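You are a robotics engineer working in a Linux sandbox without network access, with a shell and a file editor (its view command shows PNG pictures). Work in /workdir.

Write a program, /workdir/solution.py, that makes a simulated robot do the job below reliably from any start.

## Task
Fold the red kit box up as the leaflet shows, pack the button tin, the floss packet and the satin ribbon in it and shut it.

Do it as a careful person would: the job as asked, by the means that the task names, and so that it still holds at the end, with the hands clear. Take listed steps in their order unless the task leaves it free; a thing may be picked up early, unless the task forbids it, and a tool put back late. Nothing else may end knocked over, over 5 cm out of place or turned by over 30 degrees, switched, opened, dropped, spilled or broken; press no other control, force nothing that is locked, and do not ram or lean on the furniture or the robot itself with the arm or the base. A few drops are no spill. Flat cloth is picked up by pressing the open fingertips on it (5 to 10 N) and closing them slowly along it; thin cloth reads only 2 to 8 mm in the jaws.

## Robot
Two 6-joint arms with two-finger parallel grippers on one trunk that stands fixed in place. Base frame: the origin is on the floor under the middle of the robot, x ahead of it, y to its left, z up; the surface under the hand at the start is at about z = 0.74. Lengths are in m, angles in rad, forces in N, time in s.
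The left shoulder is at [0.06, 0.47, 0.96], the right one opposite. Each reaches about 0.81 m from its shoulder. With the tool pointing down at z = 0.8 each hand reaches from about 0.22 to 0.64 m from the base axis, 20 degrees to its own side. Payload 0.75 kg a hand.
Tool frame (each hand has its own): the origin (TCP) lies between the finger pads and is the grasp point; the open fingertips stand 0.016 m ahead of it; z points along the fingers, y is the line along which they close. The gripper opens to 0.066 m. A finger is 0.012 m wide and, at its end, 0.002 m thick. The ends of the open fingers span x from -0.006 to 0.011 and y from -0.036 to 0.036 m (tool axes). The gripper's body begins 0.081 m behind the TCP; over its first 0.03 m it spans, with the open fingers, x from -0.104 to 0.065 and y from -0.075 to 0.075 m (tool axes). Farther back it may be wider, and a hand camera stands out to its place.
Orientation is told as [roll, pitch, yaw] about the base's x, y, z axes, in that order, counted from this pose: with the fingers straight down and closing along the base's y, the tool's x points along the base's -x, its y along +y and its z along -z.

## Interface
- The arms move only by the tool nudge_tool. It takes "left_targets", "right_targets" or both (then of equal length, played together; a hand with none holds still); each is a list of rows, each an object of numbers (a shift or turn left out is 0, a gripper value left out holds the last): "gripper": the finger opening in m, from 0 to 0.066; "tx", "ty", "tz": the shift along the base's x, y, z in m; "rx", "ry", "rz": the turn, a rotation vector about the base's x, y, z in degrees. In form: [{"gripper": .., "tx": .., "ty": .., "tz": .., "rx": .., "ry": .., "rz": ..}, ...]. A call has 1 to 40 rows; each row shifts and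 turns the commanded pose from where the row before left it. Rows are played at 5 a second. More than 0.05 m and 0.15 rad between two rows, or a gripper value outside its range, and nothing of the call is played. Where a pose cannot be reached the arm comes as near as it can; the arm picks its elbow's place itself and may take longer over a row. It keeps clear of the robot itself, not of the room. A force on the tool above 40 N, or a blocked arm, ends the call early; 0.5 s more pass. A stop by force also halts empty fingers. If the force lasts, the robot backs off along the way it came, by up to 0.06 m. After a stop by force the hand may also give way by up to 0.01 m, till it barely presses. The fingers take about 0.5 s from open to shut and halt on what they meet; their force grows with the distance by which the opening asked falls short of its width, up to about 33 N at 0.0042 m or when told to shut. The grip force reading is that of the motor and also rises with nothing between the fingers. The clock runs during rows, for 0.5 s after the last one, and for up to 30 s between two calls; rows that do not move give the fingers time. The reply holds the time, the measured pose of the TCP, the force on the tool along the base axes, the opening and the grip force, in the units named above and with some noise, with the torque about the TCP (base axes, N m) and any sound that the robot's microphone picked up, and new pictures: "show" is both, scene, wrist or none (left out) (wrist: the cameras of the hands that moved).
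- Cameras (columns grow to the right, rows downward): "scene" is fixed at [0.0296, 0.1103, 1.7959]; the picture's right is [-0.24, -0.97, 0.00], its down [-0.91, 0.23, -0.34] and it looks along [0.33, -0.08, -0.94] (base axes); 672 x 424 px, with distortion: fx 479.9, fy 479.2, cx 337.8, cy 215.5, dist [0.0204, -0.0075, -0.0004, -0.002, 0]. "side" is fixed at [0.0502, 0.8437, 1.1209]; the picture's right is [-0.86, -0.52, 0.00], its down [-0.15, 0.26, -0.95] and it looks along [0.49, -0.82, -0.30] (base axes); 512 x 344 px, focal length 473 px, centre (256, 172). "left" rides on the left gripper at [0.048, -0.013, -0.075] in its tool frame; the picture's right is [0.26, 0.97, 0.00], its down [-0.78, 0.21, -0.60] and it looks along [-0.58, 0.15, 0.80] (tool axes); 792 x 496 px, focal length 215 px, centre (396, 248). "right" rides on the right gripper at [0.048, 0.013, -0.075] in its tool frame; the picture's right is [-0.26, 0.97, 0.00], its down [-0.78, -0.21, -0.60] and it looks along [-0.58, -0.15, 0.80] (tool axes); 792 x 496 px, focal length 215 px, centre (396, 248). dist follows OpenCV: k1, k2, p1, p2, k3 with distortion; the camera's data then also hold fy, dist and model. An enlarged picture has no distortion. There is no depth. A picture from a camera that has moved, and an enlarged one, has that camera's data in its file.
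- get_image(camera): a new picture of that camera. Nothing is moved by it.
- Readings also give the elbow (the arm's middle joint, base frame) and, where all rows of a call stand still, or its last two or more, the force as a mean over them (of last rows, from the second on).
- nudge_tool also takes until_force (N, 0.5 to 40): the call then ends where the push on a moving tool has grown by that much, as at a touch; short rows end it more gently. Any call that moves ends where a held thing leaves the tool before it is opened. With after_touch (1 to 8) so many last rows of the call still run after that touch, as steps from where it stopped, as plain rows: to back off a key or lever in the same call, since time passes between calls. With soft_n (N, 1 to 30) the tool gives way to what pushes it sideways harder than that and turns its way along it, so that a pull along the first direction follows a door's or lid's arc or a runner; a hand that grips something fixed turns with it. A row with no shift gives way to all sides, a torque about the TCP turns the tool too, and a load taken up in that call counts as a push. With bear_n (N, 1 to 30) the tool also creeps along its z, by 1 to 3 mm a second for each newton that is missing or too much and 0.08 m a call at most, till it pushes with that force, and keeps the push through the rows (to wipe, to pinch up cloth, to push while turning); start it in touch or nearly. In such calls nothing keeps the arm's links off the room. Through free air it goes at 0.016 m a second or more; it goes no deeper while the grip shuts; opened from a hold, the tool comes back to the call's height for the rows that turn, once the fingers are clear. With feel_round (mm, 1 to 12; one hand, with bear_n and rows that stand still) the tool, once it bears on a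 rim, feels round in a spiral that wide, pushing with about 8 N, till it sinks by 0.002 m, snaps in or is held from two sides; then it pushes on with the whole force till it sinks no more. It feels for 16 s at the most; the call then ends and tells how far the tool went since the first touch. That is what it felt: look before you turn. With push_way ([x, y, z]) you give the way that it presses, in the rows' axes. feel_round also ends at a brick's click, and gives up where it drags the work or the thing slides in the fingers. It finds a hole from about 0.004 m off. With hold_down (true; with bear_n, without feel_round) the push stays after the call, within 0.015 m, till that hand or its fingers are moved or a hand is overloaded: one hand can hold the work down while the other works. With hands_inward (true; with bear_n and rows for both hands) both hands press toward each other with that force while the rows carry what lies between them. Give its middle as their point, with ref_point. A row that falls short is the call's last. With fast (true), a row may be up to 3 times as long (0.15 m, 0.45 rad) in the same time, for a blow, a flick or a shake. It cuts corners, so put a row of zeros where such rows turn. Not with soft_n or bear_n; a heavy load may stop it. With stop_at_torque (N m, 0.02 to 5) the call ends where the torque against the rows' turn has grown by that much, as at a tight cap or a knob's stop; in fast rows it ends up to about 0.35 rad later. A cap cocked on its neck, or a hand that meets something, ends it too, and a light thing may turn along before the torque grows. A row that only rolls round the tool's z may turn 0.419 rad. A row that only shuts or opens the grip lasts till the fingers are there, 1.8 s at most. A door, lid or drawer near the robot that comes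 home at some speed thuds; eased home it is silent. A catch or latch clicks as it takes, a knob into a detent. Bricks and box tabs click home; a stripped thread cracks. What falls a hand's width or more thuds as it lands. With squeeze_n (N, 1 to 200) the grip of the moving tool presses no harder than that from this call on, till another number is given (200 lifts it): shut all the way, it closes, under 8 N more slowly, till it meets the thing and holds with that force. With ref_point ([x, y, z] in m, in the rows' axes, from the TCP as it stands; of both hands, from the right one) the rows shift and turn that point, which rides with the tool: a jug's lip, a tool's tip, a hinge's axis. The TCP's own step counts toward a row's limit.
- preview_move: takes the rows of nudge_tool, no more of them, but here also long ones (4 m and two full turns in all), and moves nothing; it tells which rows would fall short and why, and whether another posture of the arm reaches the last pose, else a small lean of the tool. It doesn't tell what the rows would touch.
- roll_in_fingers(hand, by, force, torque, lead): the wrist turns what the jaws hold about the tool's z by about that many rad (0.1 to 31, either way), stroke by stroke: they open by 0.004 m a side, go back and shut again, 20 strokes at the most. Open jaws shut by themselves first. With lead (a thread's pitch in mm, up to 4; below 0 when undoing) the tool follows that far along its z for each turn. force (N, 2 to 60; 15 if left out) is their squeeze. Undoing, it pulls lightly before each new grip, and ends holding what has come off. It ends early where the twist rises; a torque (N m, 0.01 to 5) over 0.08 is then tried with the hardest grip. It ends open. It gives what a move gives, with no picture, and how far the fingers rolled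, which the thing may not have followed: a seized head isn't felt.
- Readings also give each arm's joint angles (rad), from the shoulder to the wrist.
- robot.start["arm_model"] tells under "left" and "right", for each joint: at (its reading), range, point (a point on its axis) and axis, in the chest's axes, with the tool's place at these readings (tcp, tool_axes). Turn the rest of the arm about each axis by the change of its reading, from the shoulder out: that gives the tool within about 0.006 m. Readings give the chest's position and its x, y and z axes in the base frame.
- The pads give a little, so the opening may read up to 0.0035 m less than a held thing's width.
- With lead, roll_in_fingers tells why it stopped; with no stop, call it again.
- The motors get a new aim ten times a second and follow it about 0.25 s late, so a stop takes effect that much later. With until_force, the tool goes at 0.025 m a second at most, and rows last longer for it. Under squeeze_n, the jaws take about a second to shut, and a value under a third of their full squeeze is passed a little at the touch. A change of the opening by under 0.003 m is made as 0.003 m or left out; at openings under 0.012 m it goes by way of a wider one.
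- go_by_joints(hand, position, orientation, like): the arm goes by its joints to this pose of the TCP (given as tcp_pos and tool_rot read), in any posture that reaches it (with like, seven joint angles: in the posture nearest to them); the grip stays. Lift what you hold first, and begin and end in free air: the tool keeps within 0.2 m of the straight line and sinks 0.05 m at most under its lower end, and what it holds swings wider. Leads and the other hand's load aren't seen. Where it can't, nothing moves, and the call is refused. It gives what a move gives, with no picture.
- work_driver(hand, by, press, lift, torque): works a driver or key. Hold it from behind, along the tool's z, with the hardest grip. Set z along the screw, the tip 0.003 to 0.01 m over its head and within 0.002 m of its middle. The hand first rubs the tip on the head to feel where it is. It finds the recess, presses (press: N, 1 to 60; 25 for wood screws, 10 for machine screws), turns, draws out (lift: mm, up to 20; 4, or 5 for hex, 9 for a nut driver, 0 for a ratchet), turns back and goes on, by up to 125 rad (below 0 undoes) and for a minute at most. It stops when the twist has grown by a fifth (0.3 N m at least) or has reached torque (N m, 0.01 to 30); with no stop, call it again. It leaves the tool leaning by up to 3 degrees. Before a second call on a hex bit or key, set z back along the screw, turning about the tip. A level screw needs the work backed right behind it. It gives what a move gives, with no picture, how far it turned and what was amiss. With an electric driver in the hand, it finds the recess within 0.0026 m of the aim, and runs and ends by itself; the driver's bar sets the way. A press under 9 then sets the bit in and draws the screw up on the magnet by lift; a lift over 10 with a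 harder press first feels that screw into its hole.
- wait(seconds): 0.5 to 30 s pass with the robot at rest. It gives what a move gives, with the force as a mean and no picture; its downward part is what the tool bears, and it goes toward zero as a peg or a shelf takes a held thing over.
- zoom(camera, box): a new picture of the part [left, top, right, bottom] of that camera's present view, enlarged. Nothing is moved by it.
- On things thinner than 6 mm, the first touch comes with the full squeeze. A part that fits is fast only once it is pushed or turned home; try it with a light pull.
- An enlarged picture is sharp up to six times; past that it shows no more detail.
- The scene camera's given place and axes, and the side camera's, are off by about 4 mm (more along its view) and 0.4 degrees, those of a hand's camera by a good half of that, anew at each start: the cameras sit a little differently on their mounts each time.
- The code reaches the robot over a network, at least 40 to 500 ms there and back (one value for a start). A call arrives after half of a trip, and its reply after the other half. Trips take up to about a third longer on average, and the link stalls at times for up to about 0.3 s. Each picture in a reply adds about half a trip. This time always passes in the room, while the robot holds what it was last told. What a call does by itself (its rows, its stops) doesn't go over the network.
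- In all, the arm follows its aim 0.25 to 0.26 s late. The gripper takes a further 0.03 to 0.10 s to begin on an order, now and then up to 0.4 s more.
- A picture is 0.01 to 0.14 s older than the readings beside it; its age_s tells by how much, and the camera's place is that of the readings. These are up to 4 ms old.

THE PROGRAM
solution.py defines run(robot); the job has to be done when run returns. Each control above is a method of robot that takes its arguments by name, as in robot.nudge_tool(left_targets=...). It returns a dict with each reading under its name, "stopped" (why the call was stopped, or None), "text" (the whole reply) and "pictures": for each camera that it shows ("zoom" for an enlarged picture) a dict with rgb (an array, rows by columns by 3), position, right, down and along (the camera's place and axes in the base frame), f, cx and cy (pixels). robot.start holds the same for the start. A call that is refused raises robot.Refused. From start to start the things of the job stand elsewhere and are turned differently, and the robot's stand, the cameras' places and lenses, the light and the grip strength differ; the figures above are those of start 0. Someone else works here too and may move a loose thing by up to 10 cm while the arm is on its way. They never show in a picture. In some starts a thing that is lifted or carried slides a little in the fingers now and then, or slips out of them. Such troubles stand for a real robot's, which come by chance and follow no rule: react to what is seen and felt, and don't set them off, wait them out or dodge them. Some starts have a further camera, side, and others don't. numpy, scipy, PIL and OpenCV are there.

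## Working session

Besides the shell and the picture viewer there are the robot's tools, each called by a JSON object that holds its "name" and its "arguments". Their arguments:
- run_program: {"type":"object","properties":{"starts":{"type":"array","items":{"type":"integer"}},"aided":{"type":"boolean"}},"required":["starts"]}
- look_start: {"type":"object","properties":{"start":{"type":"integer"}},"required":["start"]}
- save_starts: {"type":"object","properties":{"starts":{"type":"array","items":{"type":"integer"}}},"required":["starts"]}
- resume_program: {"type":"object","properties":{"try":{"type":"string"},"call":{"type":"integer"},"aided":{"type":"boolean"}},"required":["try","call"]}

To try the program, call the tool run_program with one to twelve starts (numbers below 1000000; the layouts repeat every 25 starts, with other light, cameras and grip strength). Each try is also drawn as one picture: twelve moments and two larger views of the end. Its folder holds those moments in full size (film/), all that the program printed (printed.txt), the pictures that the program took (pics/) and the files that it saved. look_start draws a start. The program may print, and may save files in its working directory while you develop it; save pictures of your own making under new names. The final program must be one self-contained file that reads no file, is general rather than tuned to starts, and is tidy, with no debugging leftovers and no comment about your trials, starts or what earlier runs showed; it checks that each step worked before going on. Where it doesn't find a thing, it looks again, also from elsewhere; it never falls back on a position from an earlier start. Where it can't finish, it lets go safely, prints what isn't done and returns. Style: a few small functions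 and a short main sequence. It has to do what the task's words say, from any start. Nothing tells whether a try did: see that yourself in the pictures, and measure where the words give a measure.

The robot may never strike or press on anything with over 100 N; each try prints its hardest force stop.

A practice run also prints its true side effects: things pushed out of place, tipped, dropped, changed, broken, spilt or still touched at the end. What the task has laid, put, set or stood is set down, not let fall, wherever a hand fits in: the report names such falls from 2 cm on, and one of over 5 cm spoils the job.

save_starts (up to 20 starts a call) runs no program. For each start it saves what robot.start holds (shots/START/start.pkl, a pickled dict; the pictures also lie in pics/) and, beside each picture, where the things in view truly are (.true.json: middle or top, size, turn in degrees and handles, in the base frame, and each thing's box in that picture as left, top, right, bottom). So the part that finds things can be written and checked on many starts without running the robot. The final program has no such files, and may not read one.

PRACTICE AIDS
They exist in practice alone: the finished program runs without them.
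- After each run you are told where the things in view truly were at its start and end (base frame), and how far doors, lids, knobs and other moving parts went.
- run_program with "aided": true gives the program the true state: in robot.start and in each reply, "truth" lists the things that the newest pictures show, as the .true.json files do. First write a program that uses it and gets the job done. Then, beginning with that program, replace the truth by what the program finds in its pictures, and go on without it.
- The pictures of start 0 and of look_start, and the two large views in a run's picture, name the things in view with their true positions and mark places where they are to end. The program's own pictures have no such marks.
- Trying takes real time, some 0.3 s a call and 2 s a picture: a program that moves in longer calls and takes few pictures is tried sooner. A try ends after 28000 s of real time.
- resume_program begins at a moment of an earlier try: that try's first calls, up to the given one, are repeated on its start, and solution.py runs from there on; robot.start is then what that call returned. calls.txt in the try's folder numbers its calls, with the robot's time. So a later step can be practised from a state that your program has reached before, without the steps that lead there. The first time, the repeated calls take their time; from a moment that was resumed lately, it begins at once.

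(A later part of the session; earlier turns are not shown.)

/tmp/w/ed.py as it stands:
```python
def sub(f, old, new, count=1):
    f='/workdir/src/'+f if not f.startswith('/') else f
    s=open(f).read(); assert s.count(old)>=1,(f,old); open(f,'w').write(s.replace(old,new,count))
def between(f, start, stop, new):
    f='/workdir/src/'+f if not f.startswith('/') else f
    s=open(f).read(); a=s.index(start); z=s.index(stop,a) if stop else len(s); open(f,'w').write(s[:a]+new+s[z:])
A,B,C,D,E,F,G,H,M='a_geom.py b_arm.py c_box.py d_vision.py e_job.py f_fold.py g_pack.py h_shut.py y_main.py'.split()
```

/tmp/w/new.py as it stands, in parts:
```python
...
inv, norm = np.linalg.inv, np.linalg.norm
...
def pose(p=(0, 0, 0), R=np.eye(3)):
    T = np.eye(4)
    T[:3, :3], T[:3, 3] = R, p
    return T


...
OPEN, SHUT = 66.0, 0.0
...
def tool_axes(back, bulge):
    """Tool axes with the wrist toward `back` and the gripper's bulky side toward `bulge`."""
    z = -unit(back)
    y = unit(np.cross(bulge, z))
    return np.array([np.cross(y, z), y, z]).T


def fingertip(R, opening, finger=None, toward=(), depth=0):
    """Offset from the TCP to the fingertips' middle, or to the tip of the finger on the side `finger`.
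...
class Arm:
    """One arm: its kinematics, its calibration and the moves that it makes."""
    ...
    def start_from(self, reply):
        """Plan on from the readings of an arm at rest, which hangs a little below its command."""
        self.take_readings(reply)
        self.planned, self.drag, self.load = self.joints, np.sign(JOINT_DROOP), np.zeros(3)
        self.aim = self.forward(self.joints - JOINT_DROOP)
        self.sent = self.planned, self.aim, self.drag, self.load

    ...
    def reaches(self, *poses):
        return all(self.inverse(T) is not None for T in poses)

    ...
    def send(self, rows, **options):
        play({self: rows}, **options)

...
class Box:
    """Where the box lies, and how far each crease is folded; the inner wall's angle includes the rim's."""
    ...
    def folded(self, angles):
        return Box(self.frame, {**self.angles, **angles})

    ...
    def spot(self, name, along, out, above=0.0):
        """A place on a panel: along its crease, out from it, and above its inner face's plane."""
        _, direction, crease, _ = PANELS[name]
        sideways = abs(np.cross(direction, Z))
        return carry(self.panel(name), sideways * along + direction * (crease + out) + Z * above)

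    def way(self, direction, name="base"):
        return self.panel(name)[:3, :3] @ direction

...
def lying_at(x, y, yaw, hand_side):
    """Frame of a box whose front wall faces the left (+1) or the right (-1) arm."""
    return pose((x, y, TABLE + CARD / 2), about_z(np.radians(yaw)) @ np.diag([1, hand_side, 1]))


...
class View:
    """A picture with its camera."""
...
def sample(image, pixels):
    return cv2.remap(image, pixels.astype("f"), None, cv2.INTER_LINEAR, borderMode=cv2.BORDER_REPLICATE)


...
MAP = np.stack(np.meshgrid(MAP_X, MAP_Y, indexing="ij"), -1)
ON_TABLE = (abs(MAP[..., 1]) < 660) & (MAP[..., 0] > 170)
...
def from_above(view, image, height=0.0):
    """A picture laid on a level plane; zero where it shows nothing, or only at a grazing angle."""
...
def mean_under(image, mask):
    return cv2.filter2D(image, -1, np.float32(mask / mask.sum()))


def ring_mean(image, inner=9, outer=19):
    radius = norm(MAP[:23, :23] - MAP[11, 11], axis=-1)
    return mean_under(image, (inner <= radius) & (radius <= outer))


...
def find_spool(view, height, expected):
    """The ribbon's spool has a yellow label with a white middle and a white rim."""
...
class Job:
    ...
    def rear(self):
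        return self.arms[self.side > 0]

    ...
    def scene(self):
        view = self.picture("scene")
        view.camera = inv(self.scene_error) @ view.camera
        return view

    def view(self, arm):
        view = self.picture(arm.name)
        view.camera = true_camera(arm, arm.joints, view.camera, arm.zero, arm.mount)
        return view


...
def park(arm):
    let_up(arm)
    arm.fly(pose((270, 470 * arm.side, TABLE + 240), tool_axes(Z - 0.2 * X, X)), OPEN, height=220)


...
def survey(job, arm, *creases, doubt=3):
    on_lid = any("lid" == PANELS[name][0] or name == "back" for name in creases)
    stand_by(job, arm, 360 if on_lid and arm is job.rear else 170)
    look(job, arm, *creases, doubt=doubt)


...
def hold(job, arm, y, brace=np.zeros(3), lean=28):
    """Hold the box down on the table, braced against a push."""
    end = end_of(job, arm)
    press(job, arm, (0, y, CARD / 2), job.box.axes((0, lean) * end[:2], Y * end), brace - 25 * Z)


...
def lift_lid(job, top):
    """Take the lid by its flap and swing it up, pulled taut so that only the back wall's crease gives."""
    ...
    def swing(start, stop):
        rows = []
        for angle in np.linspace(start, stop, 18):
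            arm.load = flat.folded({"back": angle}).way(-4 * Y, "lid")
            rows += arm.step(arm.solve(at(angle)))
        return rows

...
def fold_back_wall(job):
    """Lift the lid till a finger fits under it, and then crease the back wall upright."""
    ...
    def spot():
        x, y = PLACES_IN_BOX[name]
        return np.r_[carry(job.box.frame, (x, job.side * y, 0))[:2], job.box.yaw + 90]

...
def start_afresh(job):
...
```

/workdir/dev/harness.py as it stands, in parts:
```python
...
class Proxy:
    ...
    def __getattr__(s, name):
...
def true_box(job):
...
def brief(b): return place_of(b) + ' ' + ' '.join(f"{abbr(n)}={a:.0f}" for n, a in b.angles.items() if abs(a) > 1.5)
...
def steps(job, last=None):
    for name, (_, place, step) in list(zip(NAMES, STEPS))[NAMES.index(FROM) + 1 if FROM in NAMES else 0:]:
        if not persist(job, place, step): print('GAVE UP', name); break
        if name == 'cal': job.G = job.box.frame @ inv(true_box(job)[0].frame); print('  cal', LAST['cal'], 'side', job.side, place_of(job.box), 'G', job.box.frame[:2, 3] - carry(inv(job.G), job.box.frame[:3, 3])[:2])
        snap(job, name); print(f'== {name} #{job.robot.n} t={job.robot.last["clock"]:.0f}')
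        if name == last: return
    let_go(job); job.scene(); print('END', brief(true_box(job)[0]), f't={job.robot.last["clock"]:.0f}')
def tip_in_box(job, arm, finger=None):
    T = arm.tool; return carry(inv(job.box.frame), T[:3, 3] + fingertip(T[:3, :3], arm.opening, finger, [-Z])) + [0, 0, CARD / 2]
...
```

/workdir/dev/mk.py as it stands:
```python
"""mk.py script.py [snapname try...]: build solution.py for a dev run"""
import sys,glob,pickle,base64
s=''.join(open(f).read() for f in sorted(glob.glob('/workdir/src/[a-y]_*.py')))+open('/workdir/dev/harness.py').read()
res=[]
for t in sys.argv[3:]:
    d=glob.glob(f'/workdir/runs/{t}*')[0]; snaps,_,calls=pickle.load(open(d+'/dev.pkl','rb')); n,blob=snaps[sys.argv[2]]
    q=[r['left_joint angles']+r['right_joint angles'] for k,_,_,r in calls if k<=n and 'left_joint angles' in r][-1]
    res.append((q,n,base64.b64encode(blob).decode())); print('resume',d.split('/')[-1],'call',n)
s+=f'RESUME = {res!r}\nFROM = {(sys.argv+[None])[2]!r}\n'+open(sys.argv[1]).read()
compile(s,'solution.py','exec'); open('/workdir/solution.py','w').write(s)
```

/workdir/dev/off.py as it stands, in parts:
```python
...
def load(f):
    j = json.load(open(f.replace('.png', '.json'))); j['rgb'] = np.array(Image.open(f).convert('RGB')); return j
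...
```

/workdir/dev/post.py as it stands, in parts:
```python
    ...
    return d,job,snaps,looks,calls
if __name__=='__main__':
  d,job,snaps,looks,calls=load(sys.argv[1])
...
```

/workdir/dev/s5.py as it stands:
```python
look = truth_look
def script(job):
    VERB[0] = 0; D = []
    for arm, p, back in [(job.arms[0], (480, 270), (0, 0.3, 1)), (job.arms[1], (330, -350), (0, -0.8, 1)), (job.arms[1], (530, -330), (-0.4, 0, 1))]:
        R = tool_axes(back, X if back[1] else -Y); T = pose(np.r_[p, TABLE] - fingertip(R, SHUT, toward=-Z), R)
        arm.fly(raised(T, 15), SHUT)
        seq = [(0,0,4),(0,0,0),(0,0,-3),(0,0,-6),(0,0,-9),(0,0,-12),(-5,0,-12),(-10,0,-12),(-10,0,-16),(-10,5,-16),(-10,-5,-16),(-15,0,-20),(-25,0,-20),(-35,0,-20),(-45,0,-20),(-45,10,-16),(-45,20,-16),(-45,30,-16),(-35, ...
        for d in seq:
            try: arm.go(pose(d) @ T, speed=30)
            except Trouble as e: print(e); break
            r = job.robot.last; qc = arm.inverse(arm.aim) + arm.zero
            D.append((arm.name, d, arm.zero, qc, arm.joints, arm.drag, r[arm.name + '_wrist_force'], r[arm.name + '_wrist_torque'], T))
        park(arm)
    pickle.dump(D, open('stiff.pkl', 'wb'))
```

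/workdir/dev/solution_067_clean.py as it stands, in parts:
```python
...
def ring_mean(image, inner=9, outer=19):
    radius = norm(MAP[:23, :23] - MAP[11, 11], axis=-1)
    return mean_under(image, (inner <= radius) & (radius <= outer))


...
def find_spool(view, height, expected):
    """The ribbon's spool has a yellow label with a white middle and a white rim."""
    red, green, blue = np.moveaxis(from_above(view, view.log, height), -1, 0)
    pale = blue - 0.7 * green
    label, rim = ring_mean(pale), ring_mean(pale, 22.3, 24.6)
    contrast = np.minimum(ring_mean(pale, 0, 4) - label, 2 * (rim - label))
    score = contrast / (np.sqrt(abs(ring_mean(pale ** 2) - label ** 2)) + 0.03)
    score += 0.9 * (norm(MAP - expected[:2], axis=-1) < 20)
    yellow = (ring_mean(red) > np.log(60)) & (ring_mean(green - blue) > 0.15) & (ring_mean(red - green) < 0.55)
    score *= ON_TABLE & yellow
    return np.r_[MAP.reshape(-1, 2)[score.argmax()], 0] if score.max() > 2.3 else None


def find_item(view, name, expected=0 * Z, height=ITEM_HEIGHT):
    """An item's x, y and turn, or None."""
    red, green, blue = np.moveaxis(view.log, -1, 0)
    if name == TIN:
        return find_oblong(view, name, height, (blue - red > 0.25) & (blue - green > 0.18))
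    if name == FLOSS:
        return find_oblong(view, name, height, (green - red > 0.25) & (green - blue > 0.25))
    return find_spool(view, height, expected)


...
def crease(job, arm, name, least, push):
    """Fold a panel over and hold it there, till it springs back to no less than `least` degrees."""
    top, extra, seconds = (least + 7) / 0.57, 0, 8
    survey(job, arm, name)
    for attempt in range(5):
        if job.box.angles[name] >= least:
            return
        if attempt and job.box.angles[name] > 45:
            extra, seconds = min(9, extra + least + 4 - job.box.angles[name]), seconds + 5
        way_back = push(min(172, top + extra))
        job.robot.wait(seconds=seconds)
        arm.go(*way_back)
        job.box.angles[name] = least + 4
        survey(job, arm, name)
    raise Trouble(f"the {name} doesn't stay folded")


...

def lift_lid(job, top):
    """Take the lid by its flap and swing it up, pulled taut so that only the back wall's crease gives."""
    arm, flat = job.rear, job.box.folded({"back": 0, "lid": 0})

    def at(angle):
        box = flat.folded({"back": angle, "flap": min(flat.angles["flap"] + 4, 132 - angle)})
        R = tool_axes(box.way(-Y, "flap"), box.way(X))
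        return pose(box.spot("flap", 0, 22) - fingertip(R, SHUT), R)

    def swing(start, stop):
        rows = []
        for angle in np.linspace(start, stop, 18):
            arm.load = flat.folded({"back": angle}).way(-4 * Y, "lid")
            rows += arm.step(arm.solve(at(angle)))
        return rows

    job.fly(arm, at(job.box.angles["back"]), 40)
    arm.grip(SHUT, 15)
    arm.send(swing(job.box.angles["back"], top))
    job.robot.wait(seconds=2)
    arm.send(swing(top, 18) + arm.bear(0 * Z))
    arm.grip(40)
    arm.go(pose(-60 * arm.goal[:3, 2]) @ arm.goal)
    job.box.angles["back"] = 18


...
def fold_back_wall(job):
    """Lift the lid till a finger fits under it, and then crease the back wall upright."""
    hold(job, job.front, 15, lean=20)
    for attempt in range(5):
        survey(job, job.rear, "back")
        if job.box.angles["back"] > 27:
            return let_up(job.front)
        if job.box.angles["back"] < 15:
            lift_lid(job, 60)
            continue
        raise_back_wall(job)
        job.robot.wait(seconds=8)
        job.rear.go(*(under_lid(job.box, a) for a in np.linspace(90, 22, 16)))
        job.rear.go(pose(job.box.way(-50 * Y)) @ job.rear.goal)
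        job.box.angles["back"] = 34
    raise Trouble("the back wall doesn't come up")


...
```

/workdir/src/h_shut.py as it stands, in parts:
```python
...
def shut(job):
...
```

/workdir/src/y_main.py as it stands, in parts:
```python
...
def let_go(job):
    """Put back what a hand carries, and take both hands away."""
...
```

```bash
cd /workdir; cp -r src /tmp/w/src_070; cat src/[a-y]_*.py > /tmp/w/new.py; cat > /tmp/w/flange.py <<'E'
import sys,glob,json,numpy as np,random,re
sys.path.insert(0,'/tmp/w')
from PIL import Image
from multiprocessing import Pool
import new as S
from new import *
def ring(image, inner, outer):
    radius = norm(MAP[:33, :33] - MAP[16, 16], axis=-1)
    return mean_under(image, (inner <= radius) & (radius <= outer))
def one(f):
    p=json.load(open(f[:-4]+'.json')); p['rgb']=np.array(Image.open(f).convert('RGB'))
    v=View(p)
    red, green, blue = np.moveaxis(from_above(v, v.log, 18), -1, 0)
    pale = blue - red
    (a,sa),(b,sb)=[(m:=ring(pale,*r), np.sqrt(abs(ring(pale**2,*r)-m**2))) for r in ((0,21),(28,34))]
    score=(a-b)/(2*sa+sb+0.03)*(ON_TABLE&(ring(blue,0,21)>np.log(80))&(abs(a)<0.5))
    return f,float(score.max()),MAP.reshape(-1,2)[score.argmax()]
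if __name__=='__main__':
    num=lambda p:int(re.findall(r'/(\d+)_[a-z]+\.png',p)[0])
    pos=sorted(glob.glob('runs/070_start7/pics/*.png'),key=num)[-11:]+sorted(glob.glob('runs/069_start7/pics/*.png'),key=num)[-10:]
    random.seed(1); neg=random.sample(glob.glob('runs/06[478]*/pics/*_scene.png'),400)+random.sample(glob.glob('runs/06[478]*/pics/*_left.png')+glob.glob('runs/06[478]*/pics/*_right.png'),1200)
    with Pool(4) as P:
        for f,s,xy in P.map(one,pos): print(f[5:].replace('/pics',''),round(s,1),xy,end=' | ')
        r=sorted(P.map(one,neg),key=lambda t:-t[1]); print()
        for f,s,xy in r[:8]: print(f,round(s,1),xy)
E
timeout 560 python3 /tmp/w/flange.py
cd /tmp/w; python3 - <<'E'
from new import *
class R: start={f'{s}_joint angles':[.4,.3,0,1.4,0,1.4,.4] for s in('left','right')}|{'left_gripper_width':0,'right_gripper_width':0}
for side in (1,-1):
  arm=Arm(R,'right' if side>0 else 'left')
  for x,y in [(392,0),(380,-14),(406,14),(380,14),(406,-14)]:
    flat=Box(lying_at(x,y,0,side)).folded({'flap':62})
    def at(angle):
        box = flat.folded({"back": angle, "flap": min(flat.angles["flap"] + 4, 132 - angle)})
        Rm = tool_axes(box.way(-Y, "flap"), box.way(X))
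        return pose(box.spot("flap", 0, 22) - fingertip(Rm, SHUT), Rm)
    print(side,x,y,next((a for a in range(0,100,2) if not arm.reaches(at(a))),None),end=' | ')
E
```

```text
070_start7/574_right.png 0.5 [ 337.5 -447.5] | 070_start7/577_scene.png 4.3 [ 552.5 -240. ] | 070_start7/579_left.png 0.8 [275. 135.] | 070_start7/582_left.png 1.1 [425.   12.5] | 070_start7/585_left.png 1.2 [425.  20.] | 070_start7/588_left.png 1.5 [435.  -5.] | 070_start7/591_right.png 4.6 [ 547.5 -260. ] | 070_start7/594_right.png 0.8 [715. -55.] | 070_start7/597_right.png 2.4 [ 562.5 -222.5] | 070_start7/600_right.png 3.0 [ 550.  -227.5] | 070_start7/609_scene.png 4.3 [ 552.5 -240. ] | 069_start7/650_scene.png 2.2 [392.5 -55. ] | 069_start7/652_left.png 0.8 [275.  137.5] | 069_start7/655_left.png 1.1 [427.5   2.5] | 069_start7/658_left.png 1.2 [427.5  10. ] | 069_start7/661_left.png 1.4 [437.5 -17.5] | 069_start7/664_right.png 0.7 [ 297.5 -590. ] | 069_start7/667_right.png 1.7 [410.  -57.5] | 069_start7/670_right.png 1.1 [392.5 -50. ] | 069_start7/673_right.png 0.8 [372.5 -55. ] | 069_start7/681_scene.png 2.1 [390. -55.] | 
runs/064_start77/pics/419_scene.png 3.3 [420. -45.]
runs/068_start66/pics/472_scene.png 2.6 [412.5 -37.5]
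runs/068_start22/pics/463_scene.png 1.8 [402.5 -37.5]
runs/064_start77/pics/298_right.png 1.5 [ 195.  -152.5]
runs/064_start39/pics/016_left.png 1.5 [725. -60.]
runs/068_start65/pics/101_left.png 1.4 [237.5 252.5]
runs/064_start38/pics/080_left.png 1.4 [237.5 237.5]
runs/068_start22/pics/271_scene.png 1.4 [345.  457.5]
1 392 0 66 | 1 380 -14 68 | 1 406 14 64 | 1 380 14 64 | 1 406 -14 66 | -1 392 0 66 | -1 380 -14 64 | -1 406 14 66 | -1 380 14 68 | -1 406 -14 64 | 
```

```bash
cd /workdir; python3 - <<'E'
exec(open('/tmp/w/ed.py').read())
sub(F,'def lift_lid(job, top):','def lift_lid(job, top, seconds):')
sub(F,'''    job.robot.wait(seconds=2)
    arm.send(swing(top, 18)''','''    job.robot.wait(seconds=seconds)
    arm.send(swing(top, 18)''')
sub(F,'lift_lid(job, 60)','lift_lid(job, 60, seconds=30 if attempt else 2)')
E
cat > dev/r71.py <<'E'
def script(job):
    r = job.robot; real = r.__getattr__('wait')
    def wait(seconds):
        job.scene(); print('   held', brief(true_box(job)[0])[:70], job.rear.opening); return real(seconds=seconds)
    r.wait = wait
    park(job.rear); survey(job, job.rear, "back"); hold(job, job.front, 15, lean=20); print('tip', tip_in_box(job, job.front))
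    for s in (30, 30):
        if job.box.angles['back'] < 15: lift_lid(job, 60, s); survey(job, job.rear, "back")
    fold_back_wall(job); shut(job); let_go(job)
E
python3 dev/mk.py dev/r71.py ribbon 070_start24
```

```text
resume 070_start24 call 436
```

{"name": "resume_program", "arguments": {"try": "070_start24", "call": 436, "aided": true}}

```text
start 24: the program ran to its end; ended at 1546 s after 78 calls; force stops 0; side effects: kit box is still touched; picture: runs/071_start24/film.png
truly, at the start (base frame, m): red kit box middle [0.364, 0.127, 0.741], turned -151.0 degrees; button tin middle [0.338, 0.31, 0.751], turned 2.0 degrees; red kit box inside top [0.365, 0.126, 0.742], turned -151.0 degrees; floss packet middle [0.292, 0.423, 0.749], turned -30.0 degrees; satin ribbon middle [0.396, -0.279, 0.749], turned -40.0 degrees; red kit box right back ear middle [0.325, -0.021, 0.741], turned to 0.0 degrees (shut 90.0, open 0.0); red kit box right side middle [0.271, 0.074, 0.741], turned to -0.0 degrees (shut 90.0, open 0.0); red kit box back wall middle [0.419, 0.03, 0.741], turned to 0.0 degrees (shut 90.0, open 0.0); red kit box right lid wing middle [0.388, -0.114, 0.741], turned to 0.0 degrees (shut 90.0, open 0.0); red kit box inner wall middle [0.282, 0.272, 0.741], turned to -0.0 degrees (shut 90.0, open 0.0); red kit box wall top middle [0.296, 0.248, 0.741], turned to -0.0 degrees (shut 90.0, open 0.0); red kit box left front ear middle [0.403, 0.276, 0.741], turned to -0.0 degrees (shut 90.0, open 0.0); red kit box front wall middle [0.31, 0.223, 0.741], turned to -0.0 degrees (shut 90.0, open 0.0); red kit box right front ear middle [0.217, 0.172, 0.741], turned to -0.0 degrees (shut 90.0, open 0.0); red kit box lid middle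 [0.471, -0.063, 0.741], turned to 0.0 degrees (shut 90.0, open 0.0); red kit box left back ear middle [0.511, 0.083, 0.741], turned to 0.0 degrees (shut 90.0, open 0.0)
truly, at the end (base frame, m): red kit box middle [0.4, -0.003, 0.741], turned -179.0 degrees; button tin middle [0.429, 0.027, 0.751], turned 92.0 degrees; red kit box inside top [0.4, -0.005, 0.742], turned -179.0 degrees; floss packet middle [0.368, 0.016, 0.751], turned -87.0 degrees; satin ribbon middle [0.42, -0.043, 0.751], turned 173.0 degrees; red kit box inner wall middle [0.398, 0.076, 0.767], turned to 85.1 degrees (shut 90.0, open 0.0); red kit box front wall middle [0.398, 0.081, 0.767], turned to 89.5 degrees (shut 90.0, open 0.0); red kit box wall top middle [0.398, 0.079, 0.793], turned to 94.1 degrees (shut 90.0, open 0.0); red kit box right front ear middle [0.346, 0.078, 0.767], turned to 89.6 degrees (shut 90.0, open 0.0); red kit box right side middle [0.319, -0.005, 0.767], turned to 89.6 degrees (shut 90.0, open 0.0); red kit box left front ear middle [0.45, 0.08, 0.767], turned to 89.6 degrees (shut 90.0, open 0.0); red kit box left side middle [0.481, -0.001, 0.767], turned to 89.6 degrees (shut 90.0, open 0.0); red kit box right back ear middle [0.349, -0.083, 0.767], turned to 97.0 degrees (shut 90.0, open 0.0); red kit box left back ear middle [0.456, -0.08, 0.767], turned to 97.6 degrees (shut 90.0, open 0.0); red kit box back wall middle [0.403, -0.114, 0.742], turned to 2.2 degrees (shut 90.0, open 0.0); red kit box lid flap middle [0.408, -0.312, 0.764], turned to 62.0 degrees (shut 90.0, open 0.0)
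truly, parts that move: red kit box right back ear turns from 90 (shut) to 0 (open) degrees: 0 at the start, -26.3 to 164.1 on the way, 97 at the end; red kit box right side turns from 90 (shut) to 0 (open) degrees: -0 at the start, -0 to 148.4 on the way, 89.6 at the end; red kit box back wall turns from 90 (shut) to 0 (open) degrees: 0 at the start, -1.5 to 86 on the way, 2.2 at the end; red kit box right lid wing turns from 90 (shut) to 0 (open) degrees: 0 at the start, 0 to 157.7 on the way, 93.7 at the end; red kit box inner wall turns from 90 (shut) to 0 (open) degrees: -0 at the start, -0.1 to 93.9 on the way, 85.1 at the end; red kit box wall top turns from 90 (shut) to 0 (open) degrees: -0 at the start, -0 to 108.2 on the way, 94.1 at the end; red kit box left front ear turns from 90 (shut) to 0 (open) degrees: -0 at the start, -8.9 to 131.6 on the way, 89.6 at the end; red kit box front wall turns from 90 (shut) to 0 (open) degrees: -0 at the start, -0 to 90.5 on the way, 89.5 at the end
```

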